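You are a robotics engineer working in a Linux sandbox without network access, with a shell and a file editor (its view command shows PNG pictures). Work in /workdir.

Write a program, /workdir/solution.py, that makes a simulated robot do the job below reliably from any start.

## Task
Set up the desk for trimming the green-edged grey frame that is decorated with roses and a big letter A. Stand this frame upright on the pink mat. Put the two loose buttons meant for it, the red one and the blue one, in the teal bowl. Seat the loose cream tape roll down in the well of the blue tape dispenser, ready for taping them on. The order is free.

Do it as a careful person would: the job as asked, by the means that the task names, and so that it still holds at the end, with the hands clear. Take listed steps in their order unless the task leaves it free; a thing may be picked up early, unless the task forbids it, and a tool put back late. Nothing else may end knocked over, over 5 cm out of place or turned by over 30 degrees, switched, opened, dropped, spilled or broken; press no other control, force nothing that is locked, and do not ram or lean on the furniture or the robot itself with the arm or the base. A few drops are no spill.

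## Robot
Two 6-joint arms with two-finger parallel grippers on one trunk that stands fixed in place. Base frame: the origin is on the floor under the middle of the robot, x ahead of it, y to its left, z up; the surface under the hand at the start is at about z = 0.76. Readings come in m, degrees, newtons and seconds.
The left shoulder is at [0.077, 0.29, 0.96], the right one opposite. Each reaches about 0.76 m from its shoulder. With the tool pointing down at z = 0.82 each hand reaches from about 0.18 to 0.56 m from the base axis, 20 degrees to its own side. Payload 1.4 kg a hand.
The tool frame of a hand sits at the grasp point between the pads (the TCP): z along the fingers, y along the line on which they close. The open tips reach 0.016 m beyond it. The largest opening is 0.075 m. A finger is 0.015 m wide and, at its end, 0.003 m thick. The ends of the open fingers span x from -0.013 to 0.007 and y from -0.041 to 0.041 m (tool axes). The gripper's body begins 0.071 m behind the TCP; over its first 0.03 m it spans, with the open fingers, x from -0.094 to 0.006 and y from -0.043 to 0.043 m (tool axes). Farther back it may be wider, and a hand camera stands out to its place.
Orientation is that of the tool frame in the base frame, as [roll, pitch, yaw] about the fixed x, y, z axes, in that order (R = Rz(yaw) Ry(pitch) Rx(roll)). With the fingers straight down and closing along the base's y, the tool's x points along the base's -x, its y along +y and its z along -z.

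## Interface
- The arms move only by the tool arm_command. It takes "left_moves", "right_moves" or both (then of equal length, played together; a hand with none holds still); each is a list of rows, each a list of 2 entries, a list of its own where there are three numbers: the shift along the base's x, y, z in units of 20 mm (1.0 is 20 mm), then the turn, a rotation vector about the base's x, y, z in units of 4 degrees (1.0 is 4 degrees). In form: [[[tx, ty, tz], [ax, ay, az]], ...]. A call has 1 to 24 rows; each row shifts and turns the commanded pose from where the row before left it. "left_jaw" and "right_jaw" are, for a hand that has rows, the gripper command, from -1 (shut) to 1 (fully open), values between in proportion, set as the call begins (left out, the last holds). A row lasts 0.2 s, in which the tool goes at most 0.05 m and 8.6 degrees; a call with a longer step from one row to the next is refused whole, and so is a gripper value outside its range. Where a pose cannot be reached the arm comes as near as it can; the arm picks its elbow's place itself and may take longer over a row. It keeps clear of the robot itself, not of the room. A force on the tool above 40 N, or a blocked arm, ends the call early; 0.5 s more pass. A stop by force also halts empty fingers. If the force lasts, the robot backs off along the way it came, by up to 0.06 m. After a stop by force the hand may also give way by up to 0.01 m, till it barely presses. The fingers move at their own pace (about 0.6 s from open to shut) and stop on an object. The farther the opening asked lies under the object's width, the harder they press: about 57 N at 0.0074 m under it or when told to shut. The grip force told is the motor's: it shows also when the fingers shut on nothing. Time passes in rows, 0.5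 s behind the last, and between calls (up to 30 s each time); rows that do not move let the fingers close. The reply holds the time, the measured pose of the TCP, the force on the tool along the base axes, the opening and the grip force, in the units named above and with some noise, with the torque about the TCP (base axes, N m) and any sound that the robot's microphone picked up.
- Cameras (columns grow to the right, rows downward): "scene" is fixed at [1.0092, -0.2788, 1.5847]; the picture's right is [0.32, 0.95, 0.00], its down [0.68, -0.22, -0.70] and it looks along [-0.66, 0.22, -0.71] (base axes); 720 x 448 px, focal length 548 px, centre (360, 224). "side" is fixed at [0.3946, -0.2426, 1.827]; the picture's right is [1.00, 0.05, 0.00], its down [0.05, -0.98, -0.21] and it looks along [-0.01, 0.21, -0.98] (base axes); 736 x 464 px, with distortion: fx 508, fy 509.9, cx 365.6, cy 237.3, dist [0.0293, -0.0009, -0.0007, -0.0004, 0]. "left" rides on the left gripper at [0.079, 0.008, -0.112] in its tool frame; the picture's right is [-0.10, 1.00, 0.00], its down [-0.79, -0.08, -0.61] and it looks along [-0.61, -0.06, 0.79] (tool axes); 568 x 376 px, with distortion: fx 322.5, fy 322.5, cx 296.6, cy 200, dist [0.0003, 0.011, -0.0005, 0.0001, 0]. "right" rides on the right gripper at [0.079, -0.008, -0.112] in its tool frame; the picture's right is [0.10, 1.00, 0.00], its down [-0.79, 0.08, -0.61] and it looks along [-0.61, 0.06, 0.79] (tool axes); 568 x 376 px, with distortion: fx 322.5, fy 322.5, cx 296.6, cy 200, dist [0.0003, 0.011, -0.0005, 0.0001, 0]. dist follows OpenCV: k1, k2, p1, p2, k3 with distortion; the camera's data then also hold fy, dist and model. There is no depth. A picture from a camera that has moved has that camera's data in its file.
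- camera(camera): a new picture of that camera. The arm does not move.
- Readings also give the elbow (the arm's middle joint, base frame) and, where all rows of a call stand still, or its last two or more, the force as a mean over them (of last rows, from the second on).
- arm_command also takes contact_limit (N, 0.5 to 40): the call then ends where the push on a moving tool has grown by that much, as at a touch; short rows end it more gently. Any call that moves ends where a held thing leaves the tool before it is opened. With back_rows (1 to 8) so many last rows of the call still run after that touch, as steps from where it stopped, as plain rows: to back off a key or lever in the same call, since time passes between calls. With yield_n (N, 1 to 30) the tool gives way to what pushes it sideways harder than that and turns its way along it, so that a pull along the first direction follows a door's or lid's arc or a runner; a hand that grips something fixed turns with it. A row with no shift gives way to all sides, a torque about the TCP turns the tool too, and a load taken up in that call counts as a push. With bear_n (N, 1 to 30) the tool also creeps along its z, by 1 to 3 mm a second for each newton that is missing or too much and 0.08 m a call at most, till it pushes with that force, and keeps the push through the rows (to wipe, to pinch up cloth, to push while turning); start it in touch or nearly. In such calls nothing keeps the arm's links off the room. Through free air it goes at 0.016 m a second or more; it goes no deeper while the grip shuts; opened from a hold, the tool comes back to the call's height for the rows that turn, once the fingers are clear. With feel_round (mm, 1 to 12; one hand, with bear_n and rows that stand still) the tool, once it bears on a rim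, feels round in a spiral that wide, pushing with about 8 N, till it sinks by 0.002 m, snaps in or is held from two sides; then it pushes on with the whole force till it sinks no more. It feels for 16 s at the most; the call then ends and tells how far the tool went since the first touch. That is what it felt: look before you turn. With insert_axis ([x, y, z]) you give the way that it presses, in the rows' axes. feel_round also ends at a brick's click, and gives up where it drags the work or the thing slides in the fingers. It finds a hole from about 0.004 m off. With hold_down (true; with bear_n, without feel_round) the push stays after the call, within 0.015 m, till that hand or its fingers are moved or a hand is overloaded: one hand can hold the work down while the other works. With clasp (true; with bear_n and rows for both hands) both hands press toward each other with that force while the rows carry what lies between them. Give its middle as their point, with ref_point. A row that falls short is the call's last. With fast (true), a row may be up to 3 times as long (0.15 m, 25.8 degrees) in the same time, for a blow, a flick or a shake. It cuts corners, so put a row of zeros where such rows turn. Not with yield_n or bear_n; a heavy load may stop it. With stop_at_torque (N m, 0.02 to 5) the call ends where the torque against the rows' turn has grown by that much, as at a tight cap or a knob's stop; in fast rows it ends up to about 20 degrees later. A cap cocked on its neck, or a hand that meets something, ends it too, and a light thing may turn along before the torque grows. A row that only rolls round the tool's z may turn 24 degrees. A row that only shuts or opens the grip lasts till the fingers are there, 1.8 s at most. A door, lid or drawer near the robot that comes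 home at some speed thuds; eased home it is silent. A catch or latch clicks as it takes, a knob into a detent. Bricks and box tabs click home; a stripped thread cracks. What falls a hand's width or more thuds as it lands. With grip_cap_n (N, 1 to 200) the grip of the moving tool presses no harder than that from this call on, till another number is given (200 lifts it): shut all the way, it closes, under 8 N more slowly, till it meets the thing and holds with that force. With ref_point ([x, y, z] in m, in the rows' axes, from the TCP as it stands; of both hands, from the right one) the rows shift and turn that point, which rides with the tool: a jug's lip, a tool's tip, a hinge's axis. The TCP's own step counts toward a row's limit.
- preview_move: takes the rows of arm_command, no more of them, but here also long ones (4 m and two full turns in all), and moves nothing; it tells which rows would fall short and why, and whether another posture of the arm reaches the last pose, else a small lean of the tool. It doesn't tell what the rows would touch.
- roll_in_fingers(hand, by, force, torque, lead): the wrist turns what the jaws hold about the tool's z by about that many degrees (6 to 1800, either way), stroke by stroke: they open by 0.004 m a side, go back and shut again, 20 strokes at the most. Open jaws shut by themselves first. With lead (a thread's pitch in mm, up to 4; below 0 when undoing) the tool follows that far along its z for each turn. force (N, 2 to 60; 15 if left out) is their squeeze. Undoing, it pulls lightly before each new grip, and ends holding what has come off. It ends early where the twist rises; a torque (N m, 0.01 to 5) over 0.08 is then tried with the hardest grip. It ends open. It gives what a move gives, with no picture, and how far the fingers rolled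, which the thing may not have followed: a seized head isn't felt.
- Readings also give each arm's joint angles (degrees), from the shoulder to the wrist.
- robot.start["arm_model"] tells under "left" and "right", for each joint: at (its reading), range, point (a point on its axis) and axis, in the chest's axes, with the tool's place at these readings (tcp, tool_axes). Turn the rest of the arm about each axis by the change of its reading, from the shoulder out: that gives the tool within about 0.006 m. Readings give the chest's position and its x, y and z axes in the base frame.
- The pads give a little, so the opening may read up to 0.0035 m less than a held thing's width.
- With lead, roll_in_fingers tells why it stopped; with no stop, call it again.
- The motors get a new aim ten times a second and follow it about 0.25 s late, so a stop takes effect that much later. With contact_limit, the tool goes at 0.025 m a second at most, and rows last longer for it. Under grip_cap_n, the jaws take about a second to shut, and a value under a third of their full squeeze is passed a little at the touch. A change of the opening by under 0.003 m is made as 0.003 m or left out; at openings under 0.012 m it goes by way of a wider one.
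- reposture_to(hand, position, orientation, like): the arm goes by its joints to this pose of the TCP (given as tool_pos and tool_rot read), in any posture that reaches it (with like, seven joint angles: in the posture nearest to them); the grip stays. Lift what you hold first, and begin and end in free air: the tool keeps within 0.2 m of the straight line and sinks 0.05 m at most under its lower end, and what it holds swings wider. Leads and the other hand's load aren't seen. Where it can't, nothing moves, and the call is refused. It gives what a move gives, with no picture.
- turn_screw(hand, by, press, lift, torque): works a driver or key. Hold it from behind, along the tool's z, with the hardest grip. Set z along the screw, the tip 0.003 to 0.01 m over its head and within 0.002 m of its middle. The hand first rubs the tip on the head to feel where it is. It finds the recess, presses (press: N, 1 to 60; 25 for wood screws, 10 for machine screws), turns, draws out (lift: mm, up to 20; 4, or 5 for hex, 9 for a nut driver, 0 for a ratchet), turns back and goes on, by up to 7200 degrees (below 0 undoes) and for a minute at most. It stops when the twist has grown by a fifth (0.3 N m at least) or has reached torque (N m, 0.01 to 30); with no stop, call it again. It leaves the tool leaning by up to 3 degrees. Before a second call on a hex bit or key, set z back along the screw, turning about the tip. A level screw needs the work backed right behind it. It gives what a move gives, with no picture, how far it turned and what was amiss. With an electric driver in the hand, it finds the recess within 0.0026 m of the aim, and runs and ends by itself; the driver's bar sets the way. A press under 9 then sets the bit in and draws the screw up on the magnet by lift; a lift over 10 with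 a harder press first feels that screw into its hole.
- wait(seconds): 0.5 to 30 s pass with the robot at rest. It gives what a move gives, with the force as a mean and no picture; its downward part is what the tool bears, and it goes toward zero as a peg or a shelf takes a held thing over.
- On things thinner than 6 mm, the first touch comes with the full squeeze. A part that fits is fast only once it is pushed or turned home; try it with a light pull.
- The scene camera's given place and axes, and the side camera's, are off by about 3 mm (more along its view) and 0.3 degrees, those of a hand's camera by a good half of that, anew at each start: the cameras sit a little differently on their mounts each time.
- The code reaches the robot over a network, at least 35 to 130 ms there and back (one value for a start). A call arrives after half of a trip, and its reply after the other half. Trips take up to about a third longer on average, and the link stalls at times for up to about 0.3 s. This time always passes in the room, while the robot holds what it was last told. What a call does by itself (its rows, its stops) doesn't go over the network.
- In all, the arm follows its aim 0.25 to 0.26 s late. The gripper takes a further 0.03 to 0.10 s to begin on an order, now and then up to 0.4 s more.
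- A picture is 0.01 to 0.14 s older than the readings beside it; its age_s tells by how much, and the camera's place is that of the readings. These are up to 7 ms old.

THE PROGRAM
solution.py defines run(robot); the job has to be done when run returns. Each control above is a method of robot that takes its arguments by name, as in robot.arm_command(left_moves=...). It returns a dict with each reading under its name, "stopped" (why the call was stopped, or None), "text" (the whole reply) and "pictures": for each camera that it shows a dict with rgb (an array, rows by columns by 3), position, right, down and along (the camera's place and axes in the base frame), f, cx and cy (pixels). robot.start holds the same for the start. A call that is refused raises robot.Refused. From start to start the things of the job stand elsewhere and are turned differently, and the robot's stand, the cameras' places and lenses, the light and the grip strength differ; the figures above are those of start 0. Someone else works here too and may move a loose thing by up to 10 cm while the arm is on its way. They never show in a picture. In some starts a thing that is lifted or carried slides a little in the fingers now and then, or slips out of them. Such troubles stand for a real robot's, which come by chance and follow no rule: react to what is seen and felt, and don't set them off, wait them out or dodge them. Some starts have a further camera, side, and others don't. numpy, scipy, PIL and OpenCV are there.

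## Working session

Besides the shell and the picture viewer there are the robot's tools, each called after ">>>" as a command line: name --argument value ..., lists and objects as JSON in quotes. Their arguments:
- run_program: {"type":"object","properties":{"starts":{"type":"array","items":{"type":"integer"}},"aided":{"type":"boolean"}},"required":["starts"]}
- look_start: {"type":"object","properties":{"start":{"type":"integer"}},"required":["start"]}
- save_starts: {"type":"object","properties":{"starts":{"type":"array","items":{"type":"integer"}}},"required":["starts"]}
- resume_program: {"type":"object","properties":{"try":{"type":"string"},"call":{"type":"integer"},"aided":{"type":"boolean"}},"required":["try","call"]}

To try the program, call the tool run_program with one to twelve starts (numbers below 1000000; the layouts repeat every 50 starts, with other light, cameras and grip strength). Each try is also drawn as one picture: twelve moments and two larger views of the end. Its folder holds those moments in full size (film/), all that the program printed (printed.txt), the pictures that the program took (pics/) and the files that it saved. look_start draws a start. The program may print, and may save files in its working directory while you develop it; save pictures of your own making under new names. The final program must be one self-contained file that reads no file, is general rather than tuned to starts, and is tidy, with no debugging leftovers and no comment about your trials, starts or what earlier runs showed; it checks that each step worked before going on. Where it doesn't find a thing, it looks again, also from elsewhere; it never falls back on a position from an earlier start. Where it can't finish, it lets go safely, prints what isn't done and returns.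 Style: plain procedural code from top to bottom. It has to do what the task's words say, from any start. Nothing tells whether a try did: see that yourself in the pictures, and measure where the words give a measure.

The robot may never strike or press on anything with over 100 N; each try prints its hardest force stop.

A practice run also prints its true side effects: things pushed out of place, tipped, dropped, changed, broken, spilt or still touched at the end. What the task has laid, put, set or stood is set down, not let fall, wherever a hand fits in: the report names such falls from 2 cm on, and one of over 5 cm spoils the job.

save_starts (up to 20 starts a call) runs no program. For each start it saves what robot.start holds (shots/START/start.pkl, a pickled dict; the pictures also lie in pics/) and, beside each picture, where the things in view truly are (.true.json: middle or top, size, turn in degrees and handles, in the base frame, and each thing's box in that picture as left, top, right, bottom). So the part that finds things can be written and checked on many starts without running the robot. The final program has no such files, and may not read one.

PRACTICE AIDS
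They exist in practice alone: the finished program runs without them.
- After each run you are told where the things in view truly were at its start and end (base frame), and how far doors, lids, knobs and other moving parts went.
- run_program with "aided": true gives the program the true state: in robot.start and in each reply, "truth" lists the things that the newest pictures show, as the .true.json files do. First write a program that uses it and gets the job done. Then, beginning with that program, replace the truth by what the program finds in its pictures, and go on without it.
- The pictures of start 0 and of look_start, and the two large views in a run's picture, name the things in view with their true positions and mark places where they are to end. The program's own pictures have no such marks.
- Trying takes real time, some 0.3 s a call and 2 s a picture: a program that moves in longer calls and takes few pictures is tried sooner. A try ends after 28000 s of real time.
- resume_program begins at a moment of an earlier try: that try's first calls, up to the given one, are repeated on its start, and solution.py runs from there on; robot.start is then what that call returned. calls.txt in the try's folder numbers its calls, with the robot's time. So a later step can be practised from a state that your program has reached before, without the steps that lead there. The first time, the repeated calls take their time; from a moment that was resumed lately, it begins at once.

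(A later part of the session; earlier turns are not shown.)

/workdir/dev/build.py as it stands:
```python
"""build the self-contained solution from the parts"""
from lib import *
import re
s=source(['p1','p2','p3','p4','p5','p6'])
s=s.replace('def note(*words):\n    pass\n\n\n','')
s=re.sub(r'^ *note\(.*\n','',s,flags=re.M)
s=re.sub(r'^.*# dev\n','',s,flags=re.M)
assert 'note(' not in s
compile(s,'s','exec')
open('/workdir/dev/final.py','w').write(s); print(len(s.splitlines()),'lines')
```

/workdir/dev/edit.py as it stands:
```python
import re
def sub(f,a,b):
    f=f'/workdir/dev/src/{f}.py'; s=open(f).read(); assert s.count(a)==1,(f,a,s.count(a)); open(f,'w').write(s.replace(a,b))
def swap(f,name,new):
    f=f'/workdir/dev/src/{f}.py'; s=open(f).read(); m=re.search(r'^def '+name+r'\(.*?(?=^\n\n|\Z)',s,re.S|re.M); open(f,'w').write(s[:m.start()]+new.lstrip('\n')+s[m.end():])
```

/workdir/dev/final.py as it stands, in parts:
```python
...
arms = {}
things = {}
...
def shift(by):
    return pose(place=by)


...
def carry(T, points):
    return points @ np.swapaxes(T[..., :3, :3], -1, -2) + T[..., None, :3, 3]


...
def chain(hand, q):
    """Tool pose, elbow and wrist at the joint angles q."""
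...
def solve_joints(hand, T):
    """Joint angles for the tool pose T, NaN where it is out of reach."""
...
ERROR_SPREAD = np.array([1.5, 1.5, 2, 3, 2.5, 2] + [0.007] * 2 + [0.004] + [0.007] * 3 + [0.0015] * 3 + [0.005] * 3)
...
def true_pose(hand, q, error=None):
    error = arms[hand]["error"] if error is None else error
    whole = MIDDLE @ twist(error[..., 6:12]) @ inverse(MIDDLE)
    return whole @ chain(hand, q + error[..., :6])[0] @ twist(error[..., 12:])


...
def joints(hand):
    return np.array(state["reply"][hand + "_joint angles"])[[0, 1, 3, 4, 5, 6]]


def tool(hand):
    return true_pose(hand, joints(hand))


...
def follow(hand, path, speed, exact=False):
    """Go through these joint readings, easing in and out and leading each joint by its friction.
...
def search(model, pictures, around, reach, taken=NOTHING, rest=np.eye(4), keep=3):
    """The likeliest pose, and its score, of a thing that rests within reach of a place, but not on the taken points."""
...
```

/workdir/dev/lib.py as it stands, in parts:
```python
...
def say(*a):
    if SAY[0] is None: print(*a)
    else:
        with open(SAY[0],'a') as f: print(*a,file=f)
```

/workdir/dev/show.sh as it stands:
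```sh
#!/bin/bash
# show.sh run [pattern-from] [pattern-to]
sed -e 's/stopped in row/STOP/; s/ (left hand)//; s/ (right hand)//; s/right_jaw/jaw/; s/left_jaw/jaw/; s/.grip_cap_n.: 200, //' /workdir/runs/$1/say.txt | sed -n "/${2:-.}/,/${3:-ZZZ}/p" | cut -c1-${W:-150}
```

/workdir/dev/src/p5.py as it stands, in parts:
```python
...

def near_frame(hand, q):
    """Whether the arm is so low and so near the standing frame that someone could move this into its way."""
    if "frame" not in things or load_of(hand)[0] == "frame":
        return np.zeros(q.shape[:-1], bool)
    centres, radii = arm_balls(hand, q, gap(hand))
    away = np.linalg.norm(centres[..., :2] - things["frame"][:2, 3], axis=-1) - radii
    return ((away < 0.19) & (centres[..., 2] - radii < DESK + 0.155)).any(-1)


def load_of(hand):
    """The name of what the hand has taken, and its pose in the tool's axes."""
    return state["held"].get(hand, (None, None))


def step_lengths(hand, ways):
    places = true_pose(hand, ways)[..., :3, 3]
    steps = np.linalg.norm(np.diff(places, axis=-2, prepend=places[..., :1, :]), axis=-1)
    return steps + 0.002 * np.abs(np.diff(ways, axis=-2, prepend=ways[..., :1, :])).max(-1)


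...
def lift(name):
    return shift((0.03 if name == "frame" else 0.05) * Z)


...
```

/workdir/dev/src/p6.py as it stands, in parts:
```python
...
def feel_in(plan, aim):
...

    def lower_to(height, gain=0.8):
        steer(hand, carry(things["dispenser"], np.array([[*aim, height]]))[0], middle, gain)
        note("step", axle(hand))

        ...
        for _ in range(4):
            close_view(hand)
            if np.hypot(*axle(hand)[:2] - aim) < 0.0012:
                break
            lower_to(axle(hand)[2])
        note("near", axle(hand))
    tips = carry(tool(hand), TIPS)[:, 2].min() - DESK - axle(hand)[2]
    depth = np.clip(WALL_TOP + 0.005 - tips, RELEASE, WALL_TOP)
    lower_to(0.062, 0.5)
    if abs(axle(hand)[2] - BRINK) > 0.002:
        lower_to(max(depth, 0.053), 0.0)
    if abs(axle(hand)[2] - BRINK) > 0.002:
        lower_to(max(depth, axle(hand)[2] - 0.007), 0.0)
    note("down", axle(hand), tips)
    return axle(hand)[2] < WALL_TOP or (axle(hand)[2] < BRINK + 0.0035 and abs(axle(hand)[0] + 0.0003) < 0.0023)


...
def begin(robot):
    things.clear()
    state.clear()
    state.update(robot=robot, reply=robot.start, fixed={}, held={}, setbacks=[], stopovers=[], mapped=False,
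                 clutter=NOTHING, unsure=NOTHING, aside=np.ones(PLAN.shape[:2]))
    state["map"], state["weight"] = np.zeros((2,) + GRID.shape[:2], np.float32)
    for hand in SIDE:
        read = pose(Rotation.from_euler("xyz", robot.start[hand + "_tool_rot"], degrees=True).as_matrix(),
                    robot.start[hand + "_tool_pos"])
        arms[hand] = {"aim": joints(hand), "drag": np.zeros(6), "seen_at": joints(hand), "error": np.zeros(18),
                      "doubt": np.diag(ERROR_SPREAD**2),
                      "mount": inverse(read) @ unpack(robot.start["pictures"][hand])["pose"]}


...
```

```bash
cd /workdir/dev; W=150 ./show.sh 026_start119 'PLAN roll right' 'PLAN roll left' | head -40; W=150 ./show.sh 026_start139 'took roll' 'PLAN frame' | grep -v '^  #' | head -60
```

```text
PLAN roll right final 7.8 place [ 0.453 -0.008  0.781] skew [0. 0. 0.] q [ 61.  53.  66.  48. 104.  37.] [ 37.  50.  67.  50. 104.  35.]
  #23 t=69.1 r n=1 {'jaw': 0.28} [0.2319, -0.5039, 1.1297] F [0.5, 0.5, -0.3] gap 0.048 0.1  
  #24 t=74.8 r n=24  [0.3271, 0.0452, 0.9134] F [-4.3, -6.5, -2.5] gap 0.048 0.0  
  #25 t=75.6 r n=1  [0.3276, 0.0457, 0.9138] F [-2.9, -6.2, -0.6] gap 0.048 0.0  
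  #28 t=77.4 r n=5  [0.3185, 0.0718, 0.8937] F [-2.9, -6.3, -0.3] gap 0.048 0.0  
  #31 t=79.3 r n=5  [0.3058, 0.0978, 0.8735] F [-4.5, -10.5, -0.8] gap 0.048 0.1  
  #34 t=80.9 r n=4  [0.2958, 0.1162, 0.8576] F [-4.9, -9.0, -0.4] gap 0.048 0.2  
  #37 t=82.0 r n=1  [0.2956, 0.1165, 0.8578] F [-1.8, -4.7, -1.5] gap 0.048 0.1  
  pic#38 r  q=0.78 a=978 chi=3 [-0.2 -2.5 -2.6  0.  -0.   0.2]
refit roll [314.4 118.7 785.5] yaw 108 err [-57.6  26.7  -0.5] 47.4 [0.72 0.9  1.  ] False
setback
  #39 t=85.0 r n=10  [0.2807, 0.1087, 0.9082] F [0.9, 0.4, -1.9] gap 0.048 0.1  
  #42 t=87.0 r n=4  [0.2962, 0.0949, 0.916] F [1.4, 3.6, -0.3] gap 0.048 0.0  
  #45 t=92.2 r n=22  [0.2327, -0.5021, 1.1309] F [1.3, 0.0, 3.1] gap 0.048 0.1  
  #46 t=96.4 l n=18  [0.3736, 0.2999, 1.1184] F [0.8, 2.4, 2.3] gap 0.075 0.1  
  pic#47 l  q=0.89 a=2459 chi=4 [-0.6  1.4 -0.5  0.2  0.4  0.2]
  #48 t=102.2 l n=24  [0.3092, 0.0844, 1.0689] F [-2.0, 3.3, -3.7] gap 0.075 0.1  
  pic#49 l  q=0.84 a=2414 chi=2 [ 0.9 -0.7  1.2  0.3 -0.2  0.1]
  #50 t=107.4 l n=21  [0.303, 0.2629, 1.1097] F [-0.3, -2.3, 2.3] gap 0.075 0.2  
  pic#51 l  q=0.82 a=2430 chi=5 [-0.1 -2.  -0.7 -0.2  0.2 -0.4]
  #52 t=113.5 l n=24  [0.2417, 0.4863, 1.1242] F [2.6, -0.9, 2.0] gap 0.075 0.2  
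  #53 t=114.8 l n=4  [0.2309, 0.503, 1.1285] F [-0.5, -1.9, -1.1] gap 0.075 0.1  
  #54 t=119.0 r n=18  [0.3748, -0.3003, 1.1169] F [1.4, -1.7, 2.1] gap 0.048 0.1  
  pic#55 r  q=0.95 a=2615 chi=1 [ 0.1 -1.3 -0.3 -0.1  0.1 -0.2]
  #56 t=124.8 r n=24  [0.3112, -0.0856, 1.0695] F [-3.2, -3.8, -4.4] gap 0.048 0.0  
  pic#57 r  q=0.80 a=2266 chi=1 [-0.1  0.5  1.5  0.1 -0.  -0.1]
  #58 t=129.9 r n=21  [0.3048, -0.2642, 1.1106] F [-0.1, 1.8, 2.1] gap 0.048 0.0  
  pic#59 r  q=0.91 a=2251 chi=5 [-0.6  0.2 -1.5  0.3  0.3  0.4]
  #60 t=135.8 r n=24  [0.243, -0.4864, 1.1236] F [-1.3, 4.3, -6.1] gap 0.048 0.0  
  #61 t=137.2 r n=4  [0.2324, -0.5042, 1.1286] F [-0.4, 2.5, -3.3] gap 0.048 0.1  
find frame [395.5 265.9 829. ] yaw -143 err [-4.5  3.9  0. ] 0.1 [1.53 1.73]
find dispenser [445.6  -8.5 788. ] yaw -0 [1.83 2.03]
find bowl [ 370.  -175.1  783. ] yaw 0 err [-7.  -1.1  0. ] [1.98 2.18]
find roll [366.2  95.  785.5] yaw 61 err [-5.8  3.  -0.5] 0.1 [1.62 0.07]
find red button [465.1 144.8 762. ] yaw 0 err [-4.9  2.8  0. ] [ 1.56 -0.08  2.01]
find blue button [248.7 -51.4 762. ] yaw 0 err [-6.3  0.6  0. ] [ 1.65 -0.06  2.1 ]
PLAN roll left final 7.9 place [ 0.453 -0.009  0.781] skew [0. 0. 0.] q [ 35.  18. 129.   3.  93.   8.] [ 42.  43.  81.  32. 109.  41.]
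took roll right
  pic#86 r  q=0.81 a=991 chi=7 [-1.4  3.3 -1.  -0.1  0.1  0.3]
refit dispenser [495.5 -62.1 788. ] yaw 0 err [-4.5 -2.1  0. ] 0.3 [1.48 1.48 0.35] False
regauge roll [498.7 -56.4 857.4] yaw -90 err [-4.3 -2.4  0.4] 0.9 [1.18 1.28] [ 3.8  0.7 -4.   8.2  0.  15.9]
  step [-0.7 -0.8 94.1] true [ 0. -1. 95.] strip [[0.816, 0.816]]
  step [ 0.9  0.4 88.9] true [ 1.  0. 90.] strip [[0.816, 0.816]]
  pic#93 r  q=0.82 a=969 chi=1 [ 0.2  0.6  0.4 -0.  -0.1 -0.1]
  step [-4.4 -1.5 84.6] true [-4. -2. 85.] strip [[0.816, 0.816]]
  pic#96 r  q=0.84 a=1005 chi=0 [ 0.   0.  -0.1 -0.  -0.1 -0. ]
  step [ 0.7  0.1 83.7] true [ 0.  0. 84.] strip [[0.816, 0.816]]
  pic#99 r  q=0.82 a=1012 chi=1 [-0.2  0.8 -0.4 -0.1  0.   0. ]
  step [-2.2 -1.2 82.9] true [-3. -1. 83.] strip [[0.816, 0.816]]
  pic#102 r  q=0.84 a=976 chi=0 [-0.1  0.1 -0.2  0.   0.   0. ]
  step [ 0.3  0.4 82.5] true [ 0.  0. 83.] strip [[0.816, 0.816]]
near [ 0.3  0.4 82.5] true [ 0.  0. 83.] strip [[0.816, 0.816]]
  step [-1.7  0.3 79.2] true [-1. -1. 80.] strip [[0.816, 0.816]]
  step [ 0.8  1.3 76.7] true [ 1.  0. 77.] strip [[0.816, 0.816]]
  pic#107 r  q=0.83 a=957 chi=0 [-0.1 -0.   0.4  0.   0.  -0. ]
  step [-3.9 -2.3 70.3] true [-4. -3. 71.] strip [[0.815, 0.816]]
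  pic#110 r  q=0.84 a=992 chi=1 [-0.2  0.4  0.2 -0.   0.  -0.1]
  step [-1.6 -1.  70.8] true [-1. -1. 71.] strip [[0.815, 0.816]]
  pic#113 r  q=0.84 a=948 chi=0 [-0.2  0.3 -0.1 -0.1  0.   0.1]
near [-1.6 -0.9 70.8] true [-1. -1. 71.] strip [[0.815, 0.816]]
  step [ 2.6  2.3 68.2] true [ 3.  1. 69.] strip [[0.815, 0.816]]
  step [ 2.6  2.2 57.8] true [ 3.  2. 59.] strip [[0.816, 0.816]]
down [ 2.6  2.2 57.8] 4.1 true [ 3.  2. 59.] strip [[0.816, 0.816]]
blocked [ 2.6  2.2 57.8] true [ 3.  2. 59.] strip [[0.816, 0.816]]
  pic#119 r  q=0.80 a=1068 chi=2 [ 0.5 -0.7 -0.7 -0.   0.1 -0.1]
refit dispenser [495.3 -61.6 788. ] yaw -0 err [-4.7 -1.6  0. ] -0.2 [1.47 1.47 0.35] False
regauge roll [503.3 -63.4 853.7] yaw -90 err [-4.7 -2.4 -0.3] 0.7 [1.34 1.31] [ 0.  -0.4  0.1 12.1 -0.   3.9]
  step [-2.4 -0.2 92.7] true [-2.  0. 93.] strip [[0.816, 0.816]]
  step [-0.2  2.1 90.5] true [ 0.  2. 91.] strip [[0.816, 0.816]]
  pic#125 r  q=0.80 a=1074 chi=1 [ 0.3 -0.4 -0.3 -0.  -0.1 -0. ]
  step [-2.9  0.3 88.3] true [-3.  0. 89.] strip [[0.816, 0.816]]
  pic#128 r  q=0.82 a=1029 chi=0 [-0.1 -0.  -0.  -0.   0.  -0.1]
  step [ 1.5  2.9 91.8] true [ 2.  3. 92.] strip [[0.816, 0.816]]
  pic#131 r  q=0.79 a=1021 chi=0 [0.  0.3 0.1 0.  0.  0. ]
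  step [-3.   0.3 89. ] true [-3.  1. 89.] strip [[0.816, 0.816]]
  pic#134 r  q=0.81 a=1064 chi=0 [-0.3  0.2 -0.1  0.  -0.   0.1]
  step [ 0.8  2.2 91.8] true [ 0.  3. 92.] strip [[0.816, 0.816]]
near [ 0.8  2.2 91.8] true [ 0.  3. 92.] strip [[0.816, 0.816]]
  step [-4.2  0.1 73.2] true [-4.  1. 74.] strip [[0.816, 0.816]]
  step [-1.5  1.1 70.7] true [-2.  2. 71.] strip [[0.816, 0.816]]
  pic#139 r  q=0.85 a=830 chi=1 [-0.1  0.5  0.8  0.   0.1 -0. ]
near [-1.6  1.3 71.3] true [-2.  2. 71.] strip [[0.816, 0.816]]
  step [-0.8  1.7 64.3] true [-1.  2. 65.] strip [[0.814, 0.816]]
  step [-0.7  1.3 56. ] true [ 0.  2. 57.] strip [[0.811, 0.816]]
down [-0.7  1.3 56. ] 4.3 true [ 0.  2. 57.] strip [[0.811, 0.816]]
  pic#144 r  q=0.85 a=881 chi=1 [-0.   0.1 -0.1 -0.1 -0.  -0.1]
loose roll [500.6 -61.4 796.6] yaw 90 err [-6.4 -1.4  1.6] -0.1 [0]
  pic#148 r  q=0.86 a=1235 chi=1 [-0.1 -0.5 -0.8 -0.   0.1  0.1]
seated roll [502.1 -61.7 795.9] yaw 90 err [-4.9 -1.7  0.9] -0.0 [1.78]
PLAN frame left final 5.9 place [0.676 0.028 0.762] skew [0. 0. 0.] q [-20.  24. 118.  24.  25. -31.] [ 23.  44.  94. -23. 102.  46.]
```

```bash
cd /workdir/dev; cat > t72.py <<'E'
from lib import *
import re
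for d in sorted(sum([glob.glob(f'/workdir/runs/{p}_*') for p in sys.argv[1:]],[])):
    if not os.path.exists(d+'/say.txt'): continue
    out=[]; strip=1
    for l in open(d+'/say.txt'):
        m=re.match(r' *(step|near|down|blocked) \[([^]]*)\].*strip',l)
        if m:
            v=[float(x) for x in m[2].split()]
            out.append(f'{v[0]:.0f}' if m[1]=='step' else {'near':'|','down':'D','blocked':'BLOCKED'}[m[1]])
            s=re.search(r'strip \[\[([0-9.]+)',l)
            if s: strip=min(strip,float(s[1]))
    print(os.path.basename(d),' '.join(out),strip)
E
python3 t72.py 021 022 025 026
```

```text
021_start18 -5 1 -0 | 0 -1 | -1 -0 -1 D 0.81
021_start19 -1 -2 -1 | -2 -1 | 0 1 D 0.811
021_start20 -2 -1 | -1 -2 | -1 0 2 D 0.809
021_start21 -2 -0 | -1 -1 | -1 -0 -0 D 0.81
021_start22 -3 -1 | -0 -1 -2 | -0 0 0 D 0.811
021_start24 -0 -1 | -0 -1 | -1 -0 -0 D 0.81
021_start25 1 -1 | -1 -0 | -1 -0 -0 D 0.81
021_start26 -0 -1 | -1 -1 | -1 -0 -0 D 0.81
021_start27 -2 -1 | -1 -1 | -0 -0 -0 D 0.81
021_start28 1 -1 | -2 -0 | -1 1 D 0.811
021_start29 -1 -1 | -1 -2 | -1 -1 D 0.809
021_start31 -2 -2 | -2 -0 -2 -2 | -0 0 D 0.811
022_start32 -2 -0 | -2 -0 | -0 0 0 D 0.81
022_start33 -0 -1 | -1 -1 | 1 -1 -1 D 0.81
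022_start34 -1 0 -3 0 -1 | 2 -2 -2 -1 | -0 0 D 0.812
022_start35 -3 -2 | -1 -1 | -1 1 -1 D 0.81
022_start36 1 -1 -1 -1 | 0 -1 | -2 D 0.809
022_start39 0 -2 | -1 -2 -0 | 0 -0 0 D 0.81
022_start58 -1 -1 | -0 -1 | -1 -0 0 D 0.81
022_start61 -1 0 -4 -2 0 -2 | 1 -0 -4 -3 -0 | 2 3 D BLOCKED -1 -2 | -2 -0 | -2 -1 -0 D 0.81
022_start67 -1 -1 -3 0 -3 0 | -1 0 -3 -0 | -1 0 D 0.812
022_start73 1 -1 -1 | -1 -1 -2 -2 -0 | -1 -0 0 D BLOCKED -1 -1 -1 | -1 -2 -3 -2 -1 | -1 -1 -1 D 0.816
022_start80 2 -2 -2 | -1 -1 -2 | -1 0 D 0.811
022_start88 -2 -2 -2 | -1 1 -2 | -1 -0 D 0.812
025_start100 -1 -1 | -2 -1 | -1 -0 -0 D 0.81
025_start101 1 0 -2 | 1 -2 -3 -2 -2 | 0 2 D 0.814
025_start102 -1 -0 | -2 -2 | -0 0 -0 D 0.81
025_start103  1
025_start104 -1 -1 | 0 -0 -2 | -1 -0 -0 D 0.81
025_start105 -1 -1 | -1 -2 | 0 -0 -0 D 0.811
025_start106 1 -1 | -0 -2 | -1 -0 -0 D 0.81
025_start107 3 -0 | -1 -2 | -1 0 0 D 0.81
025_start59 -1 -2 -2 | -1 -1 | -0 -0 1 D 0.81
025_start73 -0 -0 -2 -2 | 1 -1 | -2 -2 D 0.816
025_start86 2 -1 -1 | -1 -2 | -1 -1 -0 D 0.809
025_start88 -1 -1 | -2 -1 | -0 0 0 D 0.81
026_start103 -0 -4 -2 -2 -1 | 1 -0 | -2 -1 D 0.81
026_start108 -2 -2 -1 | -2 -1 | -1 0 -0 D 0.813
026_start109 -0 1 -3 -0 -2 | 1 0 -6 -0 | 2 1 1 D 0.811
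026_start110 -1 -2 -1 | 0 0 -4 -1 | 2 1 0 D 0.813
026_start111 1 -1 -1 | 0 -1 | -2 -0 D 0.814
026_start119 1 -2 | -1 -1 | -1 1 1 D 0.81
026_start124 -1 -1 -1 | -0 -2 | -1 0 1 D 0.81
026_start128 -3 -1 | 0 0 -5 1 -3 3 | 0 D 0.812
026_start131 1 -1 -1 | -2 -1 | -1 -1 -1 D 0.809
026_start134 -0 0 -2 | -0 0 -4 -0 | 2 1 D 0.815
026_start138 -1 -0 | -1 -1 | -1 -1 -0 D 0.81
026_start139 -1 1 -4 1 -2 0 | -2 1 -4 -2 | 3 3 D BLOCKED -2 -0 -3 2 -3 1 | -4 -2 | -1 -1 D 0.811
```

```bash
cd /workdir/dev; grep -n 'steer(' src/*.py; python3 - <<'E'
from edit import *
swap('p1','steer','''
def steer(hand, place, point, share):
    """Take a point that rides with the tool to the height of a place, and a share of the way toward it across the desk.

    The arm only goes straight down. The rest is left to the wrist, which sticks least, with a gain that drops when it overshoots.
    """
    arm, q, T = arms[hand], joints(hand), tool(hand)
    ways = np.vstack([(solve_joints(hand, shift(-0.004 * Z) @ chain(hand, q)[0]) - q), np.eye(6)[3:5]])
    here = carry(T, point[None])[0]
    slope = carry(true_pose(hand, q + ways), point[None])[:, 0] - here
    wanted = (place - here) * [share * arm["gain"], share * arm["gain"], 1]
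    amounts = np.linalg.solve(slope @ slope.T + 0.0006**2 * np.diag([0, 1, 1]), slope @ wanted)
    amounts[0] *= place[2] < here[2] - 0.001
    follow(hand, [q + amounts @ ways], 0.04, exact=True)
    same_side = (place - here)[:2] @ (place - carry(tool(hand), point[None])[0])[:2]
    if abs(same_side) > 0.0014**2:
        arm["gain"] = np.clip(arm["gain"] * (1.2 if same_side > 0 else 0.6), 0.3, 0.8)
''')
sub('p6','''    def lower_to(height, gain=0.8):
        steer(hand, carry(things["dispenser"], np.array([[*aim, height]]))[0], middle, gain)''','''    def lower_to(height, share=1.0):
        steer(hand, carry(things["dispenser"], np.array([[*aim, height]]))[0], middle, share)''')
sub('p6','lower_to(0.062, 0.5)','lower_to(0.062, 0.6)')
sub('p6','''"doubt": np.diag(ERROR_SPREAD**2),
''','''"doubt": np.diag(ERROR_SPREAD**2), "gain": 0.8,
''')
sub('p5','0.03 if name == "frame" else 0.05','0.042 if name == "frame" else 0.05')
# order of helpers
s=open('src/p5.py').read()
a=s.index('def load_of'); b=s.index('def step_lengths'); f=s[a:b]; s=s[:a]+s[b:]; s=s.replace('def near_frame',f+'def near_frame',1); open('src/p5.py','w').write(s)
E
python3 build.py
```

```text
src/p1.py:268:def steer(hand, place, point=np.zeros(3), gain=0.8):
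src/p6.py:339:        steer(hand, carry(things["dispenser"], np.array([[*aim, height]]))[0], middle, gain)
1615 lines
```

>>> run_program --starts '[139,128,109,110,134,61,67,34,73,105,136,131]' --aided true

```text
start 139: the program ran to its end; ended at 322 s after 228 calls; force stops 0; side effects: none; picture: runs/027_start139/film.png
truly, at the start (base frame, m): decorated letter frame middle [0.42, 0.227, 0.829], turned -42.0 degrees; pink craft mat middle [0.708, 0.0, 0.761], turned -103.0 degrees; button middle [0.341, -0.034, 0.762], turned -65.0 degrees; bead bowl middle [0.485, -0.323, 0.783], turned -14.0 degrees; button middle [0.345, -0.09, 0.762], turned -45.0 degrees; tape roll middle [0.427, 0.069, 0.785], turned -98.0 degrees; tape dispenser well top [0.507, -0.06, 0.77], turned -90.0 degrees; tape strip middle [0.465, -0.06, 0.816], turned -90.0 degrees; tape dispenser middle [0.5, -0.06, 0.788], turned -90.0 degrees; frame strut middle [0.449, 0.265, 0.8], turned to 59.5 degrees (shut 0.0, open 60.0); chipboard scrap middle [0.59, -0.201, 0.761], turned -65.0 degrees; rubber stamp middle [0.6, 0.44, 0.774], turned -90.0 degrees; chipboard scrap middle [0.582, -0.33, 0.761], turned -20.0 degrees; left desk drawer middle [0.482, 0.55, 0.653], slid to 0.0 (shut 0.0, open 0.32); middle desk drawer middle [0.481, 0.0, 0.653], slid to 0.0 (shut 0.0, open 0.32); hole press lever middle [0.616, -0.41, 0.895], turned to -0.0 degrees (shut 0.0, open 30.0)
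truly, at the end (base frame, m): decorated letter frame middle [0.678, 0.027, 0.831], turned 11.0 degrees; pink craft mat middle [0.711, -0.004, 0.761], turned -102.0 degrees; bead bowl middle [0.485, -0.323, 0.783], turned -14.0 degrees; button middle [0.483, -0.326, 0.772], turned -31.0 degrees; tape roll middle [0.508, -0.06, 0.795], turned -90.0 degrees; tape dispenser well top [0.507, -0.06, 0.77], turned -90.0 degrees
truly, parts that move: frame strut turns from 0 (shut) to 60 (open) degrees: 59.5 at the start, 56.5 to 59.5 on the way, 56.6 at the end; left desk drawer slides from 0 (shut) to 320 (open) mm: 0 at the start, 0 to 0 on the way, 0 at the end; middle desk drawer slides from 0 (shut) to 320 (open) mm: 0 at the start, 0 to 0 on the way, 0 at the end; hole press lever turns from 0 (shut) to 30 (open) degrees: -0 at the start, -0 to -0 on the way, -0 at the end; hole press pin slides from 0 (shut) to 22 (open) mm: -0 at the start, -0 to -0 on the way, -0 at the end; trinket box lid turns from 0 (shut) to 105 (open) degrees: -0 at the start, -0 to -0 on the way, -0 at the end
Done.

start 128: the program ran to its end; ended at 329 s after 206 calls; force stops 0; side effects: none; picture: runs/027_start128/film.png
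truly, at the start (base frame, m): decorated letter frame middle [0.44, 0.295, 0.829], turned 37.0 degrees; pink craft mat middle [0.708, -0.05, 0.761], turned -103.0 degrees; button middle [0.405, 0.102, 0.762], turned 173.0 degrees; bead bowl middle [0.447, -0.364, 0.783], turned 129.0 degrees; button middle [0.31, -0.268, 0.762], turned 83.0 degrees; tape roll middle [0.414, 0.003, 0.785], turned -130.0 degrees; tape dispenser well top [0.507, -0.11, 0.77], turned -90.0 degrees; tape strip middle [0.465, -0.11, 0.816], turned -90.0 degrees; tape dispenser middle [0.5, -0.11, 0.788], turned -90.0 degrees; frame strut middle [0.408, 0.33, 0.8], turned to 59.5 degrees (shut 0.0, open 60.0); chipboard scrap middle [0.59, -0.251, 0.761], turned -65.0 degrees; middle desk drawer middle [0.481, -0.05, 0.653], slid to 0.0 (shut 0.0, open 0.32); ink pad middle [0.64, 0.28, 0.768], turned -90.0 degrees; chipboard scrap middle [0.582, -0.38, 0.761], turned -20.0 degrees
truly, at the end (base frame, m): decorated letter frame middle [0.708, -0.005, 0.831], turned 80.0 degrees; pink craft mat middle [0.708, -0.05, 0.761], turned -103.0 degrees; bead bowl middle [0.447, -0.364, 0.783], turned 129.0 degrees; button middle [0.444, -0.362, 0.772], turned 142.0 degrees; tape roll middle [0.508, -0.109, 0.795], turned 92.0 degrees; tape dispenser well top [0.507, -0.11, 0.77], turned -90.0 degrees
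truly, parts that move: frame strut turns from 0 (shut) to 60 (open) degrees: 59.5 at the start, 59.5 to 59.9 on the way, 59.5 at the end; middle desk drawer slides from 0 (shut) to 320 (open) mm: 0 at the start, 0 to 0 on the way, 0 at the end; hole press lever turns from 0 (shut) to 30 (open) degrees: -0 at the start, -0 to -0 on the way, -0 at the end; hole press pin slides from 0 (shut) to 22 (open) mm: -0 at the start, -0 to -0 on the way, -0 at the end; left desk drawer slides from 0 (shut) to 320 (open) mm: 0 at the start, 0 to 0 on the way, 0 at the end; trinket box lid turns from 0 (shut) to 105 (open) degrees: -0 at the start, -0 to -0 on the way, -0 at the end
Done.

start 109: the program ran to its end; ended at 318 s after 226 calls; force stops 0; side effects: none; picture: runs/027_start109/film.png
truly, at the start (base frame, m): decorated letter frame middle [0.422, 0.272, 0.829], turned 105.0 degrees; pink craft mat middle [0.708, -0.05, 0.761], turned -103.0 degrees; button middle [0.544, 0.005, 0.762], turned -96.0 degrees; bead bowl middle [0.426, -0.387, 0.783], turned 41.0 degrees; button middle [0.322, -0.097, 0.762], turned -105.0 degrees; tape roll middle [0.427, 0.095, 0.785], turned -111.0 degrees; tape dispenser well top [0.507, -0.11, 0.77], turned -90.0 degrees; tape strip middle [0.465, -0.11, 0.816], turned -90.0 degrees; frame strut middle [0.377, 0.256, 0.8], turned to 59.5 degrees (shut 0.0, open 60.0); tape dispenser middle [0.5, -0.11, 0.788], turned -90.0 degrees; chipboard scrap middle [0.59, -0.251, 0.761], turned -65.0 degrees; rubber stamp middle [0.6, 0.39, 0.774], turned -90.0 degrees; left desk drawer middle [0.482, 0.5, 0.653], slid to 0.0 (shut 0.0, open 0.32); middle desk drawer middle [0.481, -0.05, 0.653], slid to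 0.0 (shut 0.0, open 0.32); wooden plaque middle [0.615, 0.51, 0.766], turned -87.0 degrees; chipboard scrap middle [0.582, -0.38, 0.761], turned -20.0 degrees
truly, at the end (base frame, m): decorated letter frame middle [0.71, -0.007, 0.831], turned 78.0 degrees; pink craft mat middle [0.708, -0.05, 0.761], turned -103.0 degrees; button middle [0.431, -0.382, 0.769], turned -82.0 degrees; bead bowl middle [0.426, -0.387, 0.783], turned 41.0 degrees; button middle [0.425, -0.39, 0.772], turned 134.0 degrees; tape roll middle [0.508, -0.11, 0.795], turned -89.0 degrees; tape dispenser well top [0.507, -0.11, 0.77], turned -90.0 degrees; hole press lever middle [0.616, -0.46, 0.895], turned to -0.0 degrees (shut 0.0, open 30.0)
truly, parts that move: frame strut turns from 0 (shut) to 60 (open) degrees: 59.5 at the start, 59.2 to 59.9 on the way, 59.2 at the end; left desk drawer slides from 0 (shut) to 320 (open) mm: 0 at the start, 0 to 0 on the way, 0 at the end; middle desk drawer slides from 0 (shut) to 320 (open) mm: 0 at the start, 0 to 0 on the way, 0 at the end; hole press lever turns from 0 (shut) to 30 (open) degrees: -0 at the start, -0 to -0 on the way, -0 at the end; hole press pin slides from 0 (shut) to 22 (open) mm: -0 at the start, -0 to -0 on the way, -0 at the end; pencil box lid turns from 0 (shut) to 100 (open) degrees: -0 at the start, -0 to -0 on the way, -0 at the end; right desk drawer slides from 0 (shut) to 320 (open) mm: 0 at the start, 0 to 0 on the way, 0 at the end
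Done.

start 110: the program ran to its end; ended at 305 s after 196 calls; force stops 0; side effects: none; picture: runs/027_start110/film.png
truly, at the start (base frame, m): decorated letter frame middle [0.445, 0.241, 0.829], turned -105.0 degrees; pink craft mat middle [0.708, 0.0, 0.761], turned -103.0 degrees; button middle [0.404, -0.05, 0.762], turned 95.0 degrees; bead bowl middle [0.442, -0.325, 0.783], turned 100.0 degrees; button middle [0.299, -0.203, 0.762], turned -93.0 degrees; tape roll middle [0.474, 0.018, 0.785], turned -5.0 degrees; tape dispenser well top [0.507, -0.06, 0.77], turned -90.0 degrees; tape strip middle [0.465, -0.06, 0.816], turned -90.0 degrees; tape dispenser middle [0.5, -0.06, 0.788], turned -90.0 degrees; frame strut middle [0.491, 0.233, 0.8], turned to 59.5 degrees (shut 0.0, open 60.0); rubber stamp middle [0.6, 0.44, 0.774], turned -90.0 degrees; chipboard scrap middle [0.59, -0.201, 0.761], turned -65.0 degrees; left desk drawer middle [0.481, 0.55, 0.653], slid to 0.0 (shut 0.0, open 0.32); wooden plaque middle [0.615, 0.56, 0.766], turned -87.0 degrees; ink pad middle [0.64, 0.33, 0.768], turned -90.0 degrees; rubber stamp middle [0.655, 0.44, 0.774], turned -85.0 degrees
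truly, at the end (base frame, m): decorated letter frame middle [0.68, 0.028, 0.831], turned 152.0 degrees; pink craft mat middle [0.708, 0.0, 0.761], turned -103.0 degrees; bead bowl middle [0.442, -0.325, 0.783], turned 101.0 degrees; button middle [0.44, -0.33, 0.772], turned -6.0 degrees; tape roll middle [0.508, -0.059, 0.795], turned -90.0 degrees; tape dispenser well top [0.507, -0.06, 0.77], turned -90.0 degrees
truly, parts that move: frame strut turns from 0 (shut) to 60 (open) degrees: 59.5 at the start, 59.5 to 59.9 on the way, 59.7 at the end; left desk drawer slides from 0 (shut) to 320 (open) mm: 0 at the start, 0 to 0 on the way, 0 at the end; hole press lever turns from 0 (shut) to 30 (open) degrees: -0 at the start, -0 to -0 on the way, -0 at the end; middle desk drawer slides from 0 (shut) to 320 (open) mm: 0 at the start, 0 to 0 on the way, 0 at the end; hole press pin slides from 0 (shut) to 22 (open) mm: -0 at the start, -0 to -0 on the way, -0 at the end
Done.

start 134: the program ran to its end; ended at 333 s after 194 calls; force stops 0; side effects: tape strip tipped; tape strip was pushed out of place; picture: runs/027_start134/film.png
truly, at the start (base frame, m): decorated letter frame middle [0.336, 0.239, 0.829], turned 18.0 degrees; pink craft mat middle [0.658, 0.0, 0.761], turned -103.0 degrees; button middle [0.334, -0.02, 0.762], turned -178.0 degrees; bead bowl middle [0.358, -0.29, 0.783], turned 33.0 degrees; button middle [0.261, -0.033, 0.762], turned -79.0 degrees; tape roll middle [0.482, 0.046, 0.785], turned 3.0 degrees; tape dispenser well top [0.457, -0.06, 0.77], turned -90.0 degrees; hole press lever middle [0.566, -0.41, 0.895], turned to -0.0 degrees (shut 0.0, open 30.0); tape strip middle [0.415, -0.06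, 0.816], turned -90.0 degrees; chipboard scrap middle [0.532, -0.329, 0.761], turned -20.0 degrees; tape dispenser middle [0.45, -0.06, 0.788], turned -90.0 degrees; chipboard scrap middle [0.54, -0.201, 0.761], turned -65.0 degrees; hole press pin middle [0.615, -0.41, 0.83], slid to -0.0 (shut 0.0, open 0.022); self-adhesive rose middle [0.62, -0.28, 0.766], turned -16.0 degrees; hole press middle [0.603, -0.41, 0.81], turned -90.0 degrees; middle desk drawer middle [0.431, 0.0, 0.653], slid to 0.0 (shut 0.0, open 0.32)
truly, at the end (base frame, m): decorated letter frame middle [0.65, 0.057, 0.831], turned 70.0 degrees; pink craft mat middle [0.658, 0.0, 0.761], turned -103.0 degrees; bead bowl middle [0.358, -0.29, 0.783], turned 33.0 degrees; button middle [0.36, -0.292, 0.772], turned -19.0 degrees; tape roll middle [0.458, -0.061, 0.795], turned -90.0 degrees; tape dispenser well top [0.458, -0.06, 0.77], turned -90.0 degrees; hole press lever middle [0.566, -0.41, 0.895], turned to -0.0 degrees (shut 0.0, open 30.0); embosser crank middle [0.543, -0.69, 0.872], turned to 0.0 degrees (shut 0.0, open 720.0)
truly, parts that move: hole press lever turns from 0 (shut) to 30 (open) degrees: -0 at the start, -0 to -0 on the way, -0 at the end; hole press pin slides from 0 (shut) to 22 (open) mm: -0 at the start, -0 to -0 on the way, -0 at the end; middle desk drawer slides from 0 (shut) to 320 (open) mm: 0 at the start, 0 to 0 on the way, 0 at the end; embosser crank turns from 0 (shut) to 720 (open) degrees: 0 at the start, 0 to 0 on the way, 0 at the end; frame strut turns from 0 (shut) to 60 (open) degrees: 59.5 at the start, 59.2 to 59.5 on the way, 59.2 at the end; left desk drawer slides from 0 (shut) to 320 (open) mm: 0 at the start, 0 to 0 on the way, 0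 at the end
Done.

start 61: the program ran to its end; ended at 397 s after 287 calls; force stops 0; side effects: none; picture: runs/027_start61/film.png
truly, at the start (base frame, m): decorated letter frame middle [0.308, 0.086, 0.829], turned 43.0 degrees; pink craft mat middle [0.678, 0.183, 0.761], turned -58.0 degrees; button middle [0.46, -0.013, 0.762], turned 32.0 degrees; bead bowl middle [0.675, -0.24, 0.783], turned 35.0 degrees; button middle [0.528, -0.092, 0.762], turned 157.0 degrees; tape roll middle [0.491, 0.13, 0.785], turned 46.0 degrees; tape dispenser well top [0.578, -0.002, 0.77], turned -45.0 degrees; frame strut middle [0.272, 0.118, 0.8], turned to 59.5 degrees (shut 0.0, open 60.0); ink pad middle [0.396, 0.368, 0.768], turned -45.0 degrees; tape strip middle [0.548, -0.032, 0.816], turned -45.0 degrees; rubber stamp middle [0.29, 0.417, 0.774], turned -45.0 degrees; rubber stamp middle [0.329, 0.456, 0.774], turned -40.0 degrees; tape dispenser middle [0.573, -0.007, 0.788], turned -45.0 degrees; middle desk drawer middle [0.517, 0.022, 0.653], slid to 0.0 (shut 0.0, open 0.32); wooden plaque middle [0.215, 0.513, 0.766], turned -42.0 degrees
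truly, at the end (base frame, m): decorated letter frame middle [0.633, 0.223, 0.831], turned 120.0 degrees; pink craft mat middle [0.678, 0.183, 0.761], turned -58.0 degrees; button middle [0.679, -0.24, 0.769], turned 27.0 degrees; bead bowl middle [0.675, -0.24, 0.783], turned 35.0 degrees; button middle [0.679, -0.242, 0.772], turned 101.0 degrees; tape roll middle [0.578, -0.001, 0.795], turned 136.0 degrees; tape dispenser well top [0.578, -0.002, 0.77], turned -45.0 degrees; paint dauber middle [0.3, 0.598, 0.801], turned -45.0 degrees; wooden plaque middle [0.215, 0.513, 0.766], turned -42.0 degrees; rubber stamp middle [0.29, 0.417, 0.774], turned -45.0 degrees; rubber stamp middle [0.329, 0.456, 0.774], turned -40.0 degrees; bead jar lid middle [0.41, 0.707, 0.849], turned -45.0 degrees; sanding block middle [0.113, 0.608, 0.775], turned 45.0 degrees; paint palette middle [0.382, 0.552, 0.765], turned -45.0 degrees; ink pad middle [0.396, 0.368, 0.768], turned -45.0 degrees; bead jar middle [0.41, 0.707, 0.806], turned -45.0 degrees
truly, parts that move: frame strut turns from 0 (shut) to 60 (open) degrees: 59.5 at the start, 59.5 to 59.9 on the way, 59.6 at the end; middle desk drawer slides from 0 (shut) to 320 (open) mm: 0 at the start, 0 to 0 on the way, 0 at the end; left desk drawer slides from 0 (shut) to 320 (open) mm: 0 at the start, 0 to 0 on the way, 0 at the end; hole press lever turns from 0 (shut) to 30 (open) degrees: -0 at the start, -0 to -0 on the way, -0 at the end; hole press pin slides from 0 (shut) to 22 (open) mm: -0 at the start, -0 to -0 on the way, -0 at the end; trinket box lid turns from 0 (shut) to 105 (open) degrees: -0 at the start, -0 to -0 on the way, -0 at the end
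Done.

start 67: the program ran to its end; ended at 318 s after 214 calls; force stops 0; side effects: none; picture: runs/027_start67/film.png
truly, at the start (base frame, m): decorated letter frame middle [0.285, 0.114, 0.829], turned -28.0 degrees; pink craft mat middle [0.678, 0.112, 0.761], turned -58.0 degrees; button middle [0.458, -0.213, 0.762], turned 134.0 degrees; bead bowl middle [0.635, -0.295, 0.783], turned -176.0 degrees; button middle [0.582, -0.169, 0.762], turned -171.0 degrees; tape roll middle [0.361, -0.014, 0.785], turned 5.0 degrees; tape dispenser well top [0.578, -0.072, 0.77], turned -45.0 degrees; frame strut middle [0.303, 0.158, 0.8], turned to 59.5 degrees (shut 0.0, open 60.0); tape strip middle [0.548, -0.102, 0.816], turned -45.0 degrees; ink pad middle [0.396, 0.297, 0.768], turned -45.0 degrees; rubber stamp middle [0.29, 0.347, 0.774], turned -45.0 degrees; tape dispenser middle [0.573, -0.078, 0.788], turned -45.0 degrees; rubber stamp middle [0.329, 0.386, 0.774], turned -40.0 degrees; wooden plaque middle [0.215, 0.442, 0.766], turned -42.0 degrees; middle desk drawer middle [0.517, -0.048, 0.653], slid to 0.0 (shut 0.0, open 0.32); chipboard card middle [0.488, 0.396, 0.761], turned -49.0 degrees
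truly, at the end (base frame, m): decorated letter frame middle [0.643, 0.109, 0.831], turned 50.0 degrees; pink craft mat middle [0.678, 0.112, 0.761], turned -58.0 degrees; button middle [0.637, -0.296, 0.769], turned 103.0 degrees; bead bowl middle [0.635, -0.295, 0.783], turned -176.0 degrees; button middle [0.643, -0.297, 0.772], turned 116.0 degrees; tape roll middle [0.577, -0.072, 0.795], turned -46.0 degrees; tape dispenser well top [0.578, -0.072, 0.77], turned -45.0 degrees; paint dauber middle [0.3, 0.527, 0.801], turned -45.0 degrees; bead jar lid middle [0.41, 0.637, 0.849], turned -45.0 degrees; wooden plaque middle [0.215, 0.442, 0.766], turned -42.0 degrees; sanding block middle [0.113, 0.537, 0.775], turned 45.0 degrees; rubber stamp middle [0.329, 0.386, 0.774], turned -40.0 degrees; rubber stamp middle [0.29, 0.347, 0.774], turned -45.0 degrees; paint palette middle [0.382, 0.481, 0.765], turned -45.0 degrees; bead jar middle [0.41, 0.637, 0.806], turned -45.0 degrees; brush water glass middle [0.325, 0.721, 0.81], turned -45.0 degrees
truly, parts that move: frame strut turns from 0 (shut) to 60 (open) degrees: 59.5 at the start, 59.2 to 59.9 on the way, 59.7 at the end; middle desk drawer slides from 0 (shut) to 320 (open) mm: 0 at the start, 0 to 0 on the way, 0 at the end; hole press lever turns from 0 (shut) to 30 (open) degrees: -0 at the start, -0 to -0 on the way, -0 at the end; hole press pin slides from 0 (shut) to 22 (open) mm: -0 at the start, -0 to -0 on the way, -0 at the end; trinket box lid turns from 0 (shut) to 105 (open) degrees: -0 at the start, -0 to -0 on the way, -0 at the end
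Done.

start 34: the program ran to its end; ended at 306 s after 186 calls; force stops 0; side effects: none; picture: runs/027_start34/film.png
truly, at the start (base frame, m): decorated letter frame middle [0.336, 0.239, 0.829], turned 18.0 degrees; pink craft mat middle [0.658, 0.0, 0.761], turned -103.0 degrees; button middle [0.334, -0.02, 0.762], turned -178.0 degrees; bead bowl middle [0.358, -0.29, 0.783], turned 33.0 degrees; button middle [0.261, -0.033, 0.762], turned -79.0 degrees; tape roll middle [0.482, 0.046, 0.785], turned 3.0 degrees; tape dispenser well top [0.457, -0.06, 0.77], turned -90.0 degrees; hole press lever middle [0.566, -0.41, 0.895], turned to -0.0 degrees (shut 0.0, open 30.0); tape strip middle [0.415, -0.06, 0.816], turned -90.0 degrees; tape dispenser middle [0.45, -0.06, 0.788], turned -90.0 degrees; chipboard scrap middle [0.532, -0.329, 0.761], turned -20.0 degrees; chipboard scrap middle [0.54, -0.201, 0.761], turned -65.0 degrees; hole press pin middle [0.615, -0.41, 0.83], slid to -0.0 (shut 0.0, open 0.022); self-adhesive rose middle [0.62, -0.28, 0.766], turned -16.0 degrees; hole press middle [0.603, -0.41, 0.81], turned -90.0 degrees; ink pad middle [0.59, 0.33, 0.768], turned -90.0 degrees
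truly, at the end (base frame, m): decorated letter frame middle [0.655, 0.046, 0.831], turned 81.0 degrees; pink craft mat middle [0.658, 0.0, 0.761], turned -103.0 degrees; button middle [0.355, -0.289, 0.769], turned 17.0 degrees; bead bowl middle [0.358, -0.29, 0.783], turned 33.0 degrees; button middle [0.358, -0.29, 0.772], turned -49.0 degrees; tape roll middle [0.458, -0.061, 0.795], turned -92.0 degrees; tape dispenser well top [0.457, -0.06, 0.77], turned -90.0 degrees; hole press lever middle [0.566, -0.41, 0.895], turned to -0.0 degrees (shut 0.0, open 30.0); embosser crank middle [0.543, -0.69, 0.872], turned to 0.0 degrees (shut 0.0, open 720.0)
truly, parts that move: hole press lever turns from 0 (shut) to 30 (open) degrees: -0 at the start, -0 to -0 on the way, -0 at the end; hole press pin slides from 0 (shut) to 22 (open) mm: -0 at the start, -0 to -0 on the way, -0 at the end; middle desk drawer slides from 0 (shut) to 320 (open) mm: 0 at the start, 0 to 0 on the way, 0 at the end; frame strut turns from 0 (shut) to 60 (open) degrees: 59.5 at the start, 59.5 to 59.9 on the way, 59.8 at the end; left desk drawer slides from 0 (shut) to 320 (open) mm: 0 at the start, 0 to 0 on the way, 0 at the end; embosser crank turns from 0 (shut) to 720 (open) degrees: 0 at the start, 0 to 0 on the way, 0 at the end
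Done.

start 73: the program ran to its end; ended at 417 s after 272 calls; force stops 0; side effects: none; picture: runs/027_start73/film.png
truly, at the start (base frame, m): decorated letter frame middle [0.319, 0.122, 0.829], turned 94.0 degrees; pink craft mat middle [0.748, 0.183, 0.761], turned -58.0 degrees; button middle [0.558, -0.109, 0.762], turned -16.0 degrees; bead bowl middle [0.709, -0.237, 0.783], turned 64.0 degrees; button middle [0.508, -0.09, 0.762], turned 109.0 degrees; tape roll middle [0.513, 0.071, 0.785], turned 84.0 degrees; tape dispenser well top [0.649, -0.002, 0.77], turned -45.0 degrees; frame strut middle [0.272, 0.114, 0.8], turned to 59.5 degrees (shut 0.0, open 60.0); ink pad middle [0.466, 0.368, 0.768], turned -45.0 degrees; rubber stamp middle [0.36, 0.417, 0.774], turned -45.0 degrees; tape strip middle [0.619, -0.032, 0.816], turned -45.0 degrees; rubber stamp middle [0.399, 0.456, 0.774], turned -40.0 degrees; tape dispenser middle [0.643, -0.007, 0.788], turned -45.0 degrees; wooden plaque middle [0.286, 0.513, 0.766], turned -42.0 degrees
truly, at the end (base frame, m): decorated letter frame middle [0.701, 0.218, 0.831], turned 119.0 degrees; pink craft mat middle [0.748, 0.183, 0.761], turned -58.0 degrees; button middle [0.715, -0.24, 0.772], turned -158.0 degrees; bead bowl middle [0.709, -0.237, 0.783], turned 63.0 degrees; tape roll middle [0.65, -0.002, 0.795], turned 135.0 degrees; tape dispenser well top [0.649, -0.001, 0.77], turned -45.0 degrees; wooden plaque middle [0.286, 0.513, 0.766], turned -42.0 degrees; sanding block middle [0.184, 0.608, 0.775], turned 45.0 degrees; paint dauber middle [0.371, 0.598, 0.801], turned -45.0 degrees; rubber stamp middle [0.36, 0.417, 0.774], turned -45.0 degrees; rubber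 stamp middle [0.399, 0.456, 0.774], turned -40.0 degrees; sponge middle [0.113, 0.693, 0.776]; bead jar lid middle [0.481, 0.707, 0.849], turned -45.0 degrees; paint palette middle [0.452, 0.552, 0.765], turned -45.0 degrees
truly, parts that move: frame strut turns from 0 (shut) to 60 (open) degrees: 59.5 at the start, 58.6 to 59.9 on the way, 58.6 at the end; left desk drawer slides from 0 (shut) to 320 (open) mm: 0 at the start, 0 to 0 on the way, 0 at the end; middle desk drawer slides from 0 (shut) to 320 (open) mm: 0 at the start, 0 to 0 on the way, 0 at the end; trinket box lid turns from 0 (shut) to 105 (open) degrees: -0 at the start, -0 to -0 on the way, -0 at the end; hole press lever turns from 0 (shut) to 30 (open) degrees: -0 at the start, -0 to -0 on the way, -0 at the end; hole press pin slides from 0 (shut) to 22 (open) mm: -0 at the start, -0 to -0 on the way, -0 at the end
Done.

start 105: the program ran to its end; ended at 307 s after 190 calls; force stops 0; side effects: none; picture: runs/027_start105/film.png
truly, at the start (base frame, m): decorated letter frame middle [0.486, 0.263, 0.829], turned 19.0 degrees; pink craft mat middle [0.758, -0.1, 0.761], turned -103.0 degrees; button middle [0.398, -0.047, 0.762], turned -172.0 degrees; bead bowl middle [0.416, -0.298, 0.783], turned 6.0 degrees; button middle [0.426, -0.121, 0.762], turned -30.0 degrees; tape roll middle [0.535, 0.003, 0.785], turned -48.0 degrees; tape dispenser well top [0.557, -0.16, 0.77], turned -90.0 degrees; tape strip middle [0.515, -0.16, 0.816], turned -90.0 degrees; frame strut middle [0.466, 0.306, 0.8], turned to 59.5 degrees (shut 0.0, open 60.0); tape dispenser middle [0.55, -0.16, 0.788], turned -90.0 degrees; left desk drawer middle [0.532, 0.45, 0.653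], slid to 0.0 (shut 0.0, open 0.32); middle desk drawer middle [0.531, -0.1, 0.653], slid to 0.0 (shut 0.0, open 0.32); rubber stamp middle [0.65, 0.34, 0.774], turned -90.0 degrees; wooden plaque middle [0.665, 0.46, 0.766], turned -87.0 degrees; chipboard scrap middle [0.64, -0.301, 0.761], turned -65.0 degrees
truly, at the end (base frame, m): decorated letter frame middle [0.73, -0.046, 0.831], turned 7.0 degrees; pink craft mat middle [0.758, -0.1, 0.761], turned -103.0 degrees; button middle [0.418, -0.298, 0.769], turned 97.0 degrees; bead bowl middle [0.416, -0.298, 0.783], turned 6.0 degrees; button middle [0.414, -0.297, 0.772], turned -135.0 degrees; tape roll middle [0.557, -0.16, 0.795], turned -90.0 degrees; tape dispenser well top [0.557, -0.16, 0.77], turned -90.0 degrees
truly, parts that move: frame strut turns from 0 (shut) to 60 (open) degrees: 59.5 at the start, 59.5 to 59.9 on the way, 59.7 at the end; left desk drawer slides from 0 (shut) to 320 (open) mm: 0 at the start, 0 to 0 on the way, 0 at the end; middle desk drawer slides from 0 (shut) to 320 (open) mm: 0 at the start, 0 to 0 on the way, 0 at the end; hole press lever turns from 0 (shut) to 30 (open) degrees: -0 at the start, -0 to -0 on the way, -0 at the end; trinket box lid turns from 0 (shut) to 105 (open) degrees: -0 at the start, -0 to -0 on the way, -0 at the end
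Done.

start 136: the simulator could not run this start; take another

start 131: the program ran to its end; ended at 350 s after 243 calls; force stops 0; side effects: none; picture: runs/027_start131/film.png
truly, at the start (base frame, m): decorated letter frame middle [0.356, 0.125, 0.829], turned 112.0 degrees; pink craft mat middle [0.708, 0.0, 0.761], turned -103.0 degrees; button middle [0.4, -0.005, 0.762], turned 29.0 degrees; bead bowl middle [0.404, -0.238, 0.783], turned -154.0 degrees; button middle [0.385, -0.054, 0.762], turned 95.0 degrees; tape roll middle [0.501, 0.054, 0.785], turned -167.0 degrees; tape dispenser well top [0.507, -0.06, 0.77], turned -90.0 degrees; frame strut middle [0.313, 0.104, 0.8], turned to 59.5 degrees (shut 0.0, open 60.0); tape strip middle [0.465, -0.06, 0.816], turned -90.0 degrees; tape dispenser middle [0.5, -0.06, 0.788], turned -90.0 degrees; chipboard scrap middle [0.59, -0.201, 0.761], turned -65.0 degrees; middle desk drawer middle [0.481, 0.0, 0.653], slid to 0.0 (shut 0.0, open 0.32); chipboard scrap middle [0.582, -0.33, 0.761], turned -20.0 degrees; hole press lever middle [0.616, -0.41, 0.895], turned to -0.0 degrees (shut 0.0, open 30.0); ink pad middle [0.64, 0.33, 0.768], turned -90.0 degrees
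truly, at the end (base frame, m): decorated letter frame middle [0.706, 0.052, 0.831], turned 71.0 degrees; pink craft mat middle [0.708, 0.0, 0.761], turned -103.0 degrees; bead bowl middle [0.404, -0.238, 0.783], turned -154.0 degrees; button middle [0.401, -0.239, 0.772], turned -11.0 degrees; tape roll middle [0.508, -0.06, 0.795], turned -90.0 degrees
truly, parts that move: frame strut turns from 0 (shut) to 60 (open) degrees: 59.5 at the start, 59.4 to 59.9 on the way, 59.4 at the end; middle desk drawer slides from 0 (shut) to 320 (open) mm: 0 at the start, 0 to 0 on the way, 0 at the end; hole press lever turns from 0 (shut) to 30 (open) degrees: -0 at the start, -0 to -0 on the way, -0 at the end; hole press pin slides from 0 (shut) to 22 (open) mm: -0 at the start, -0 to -0 on the way, -0 at the end
Done.
```

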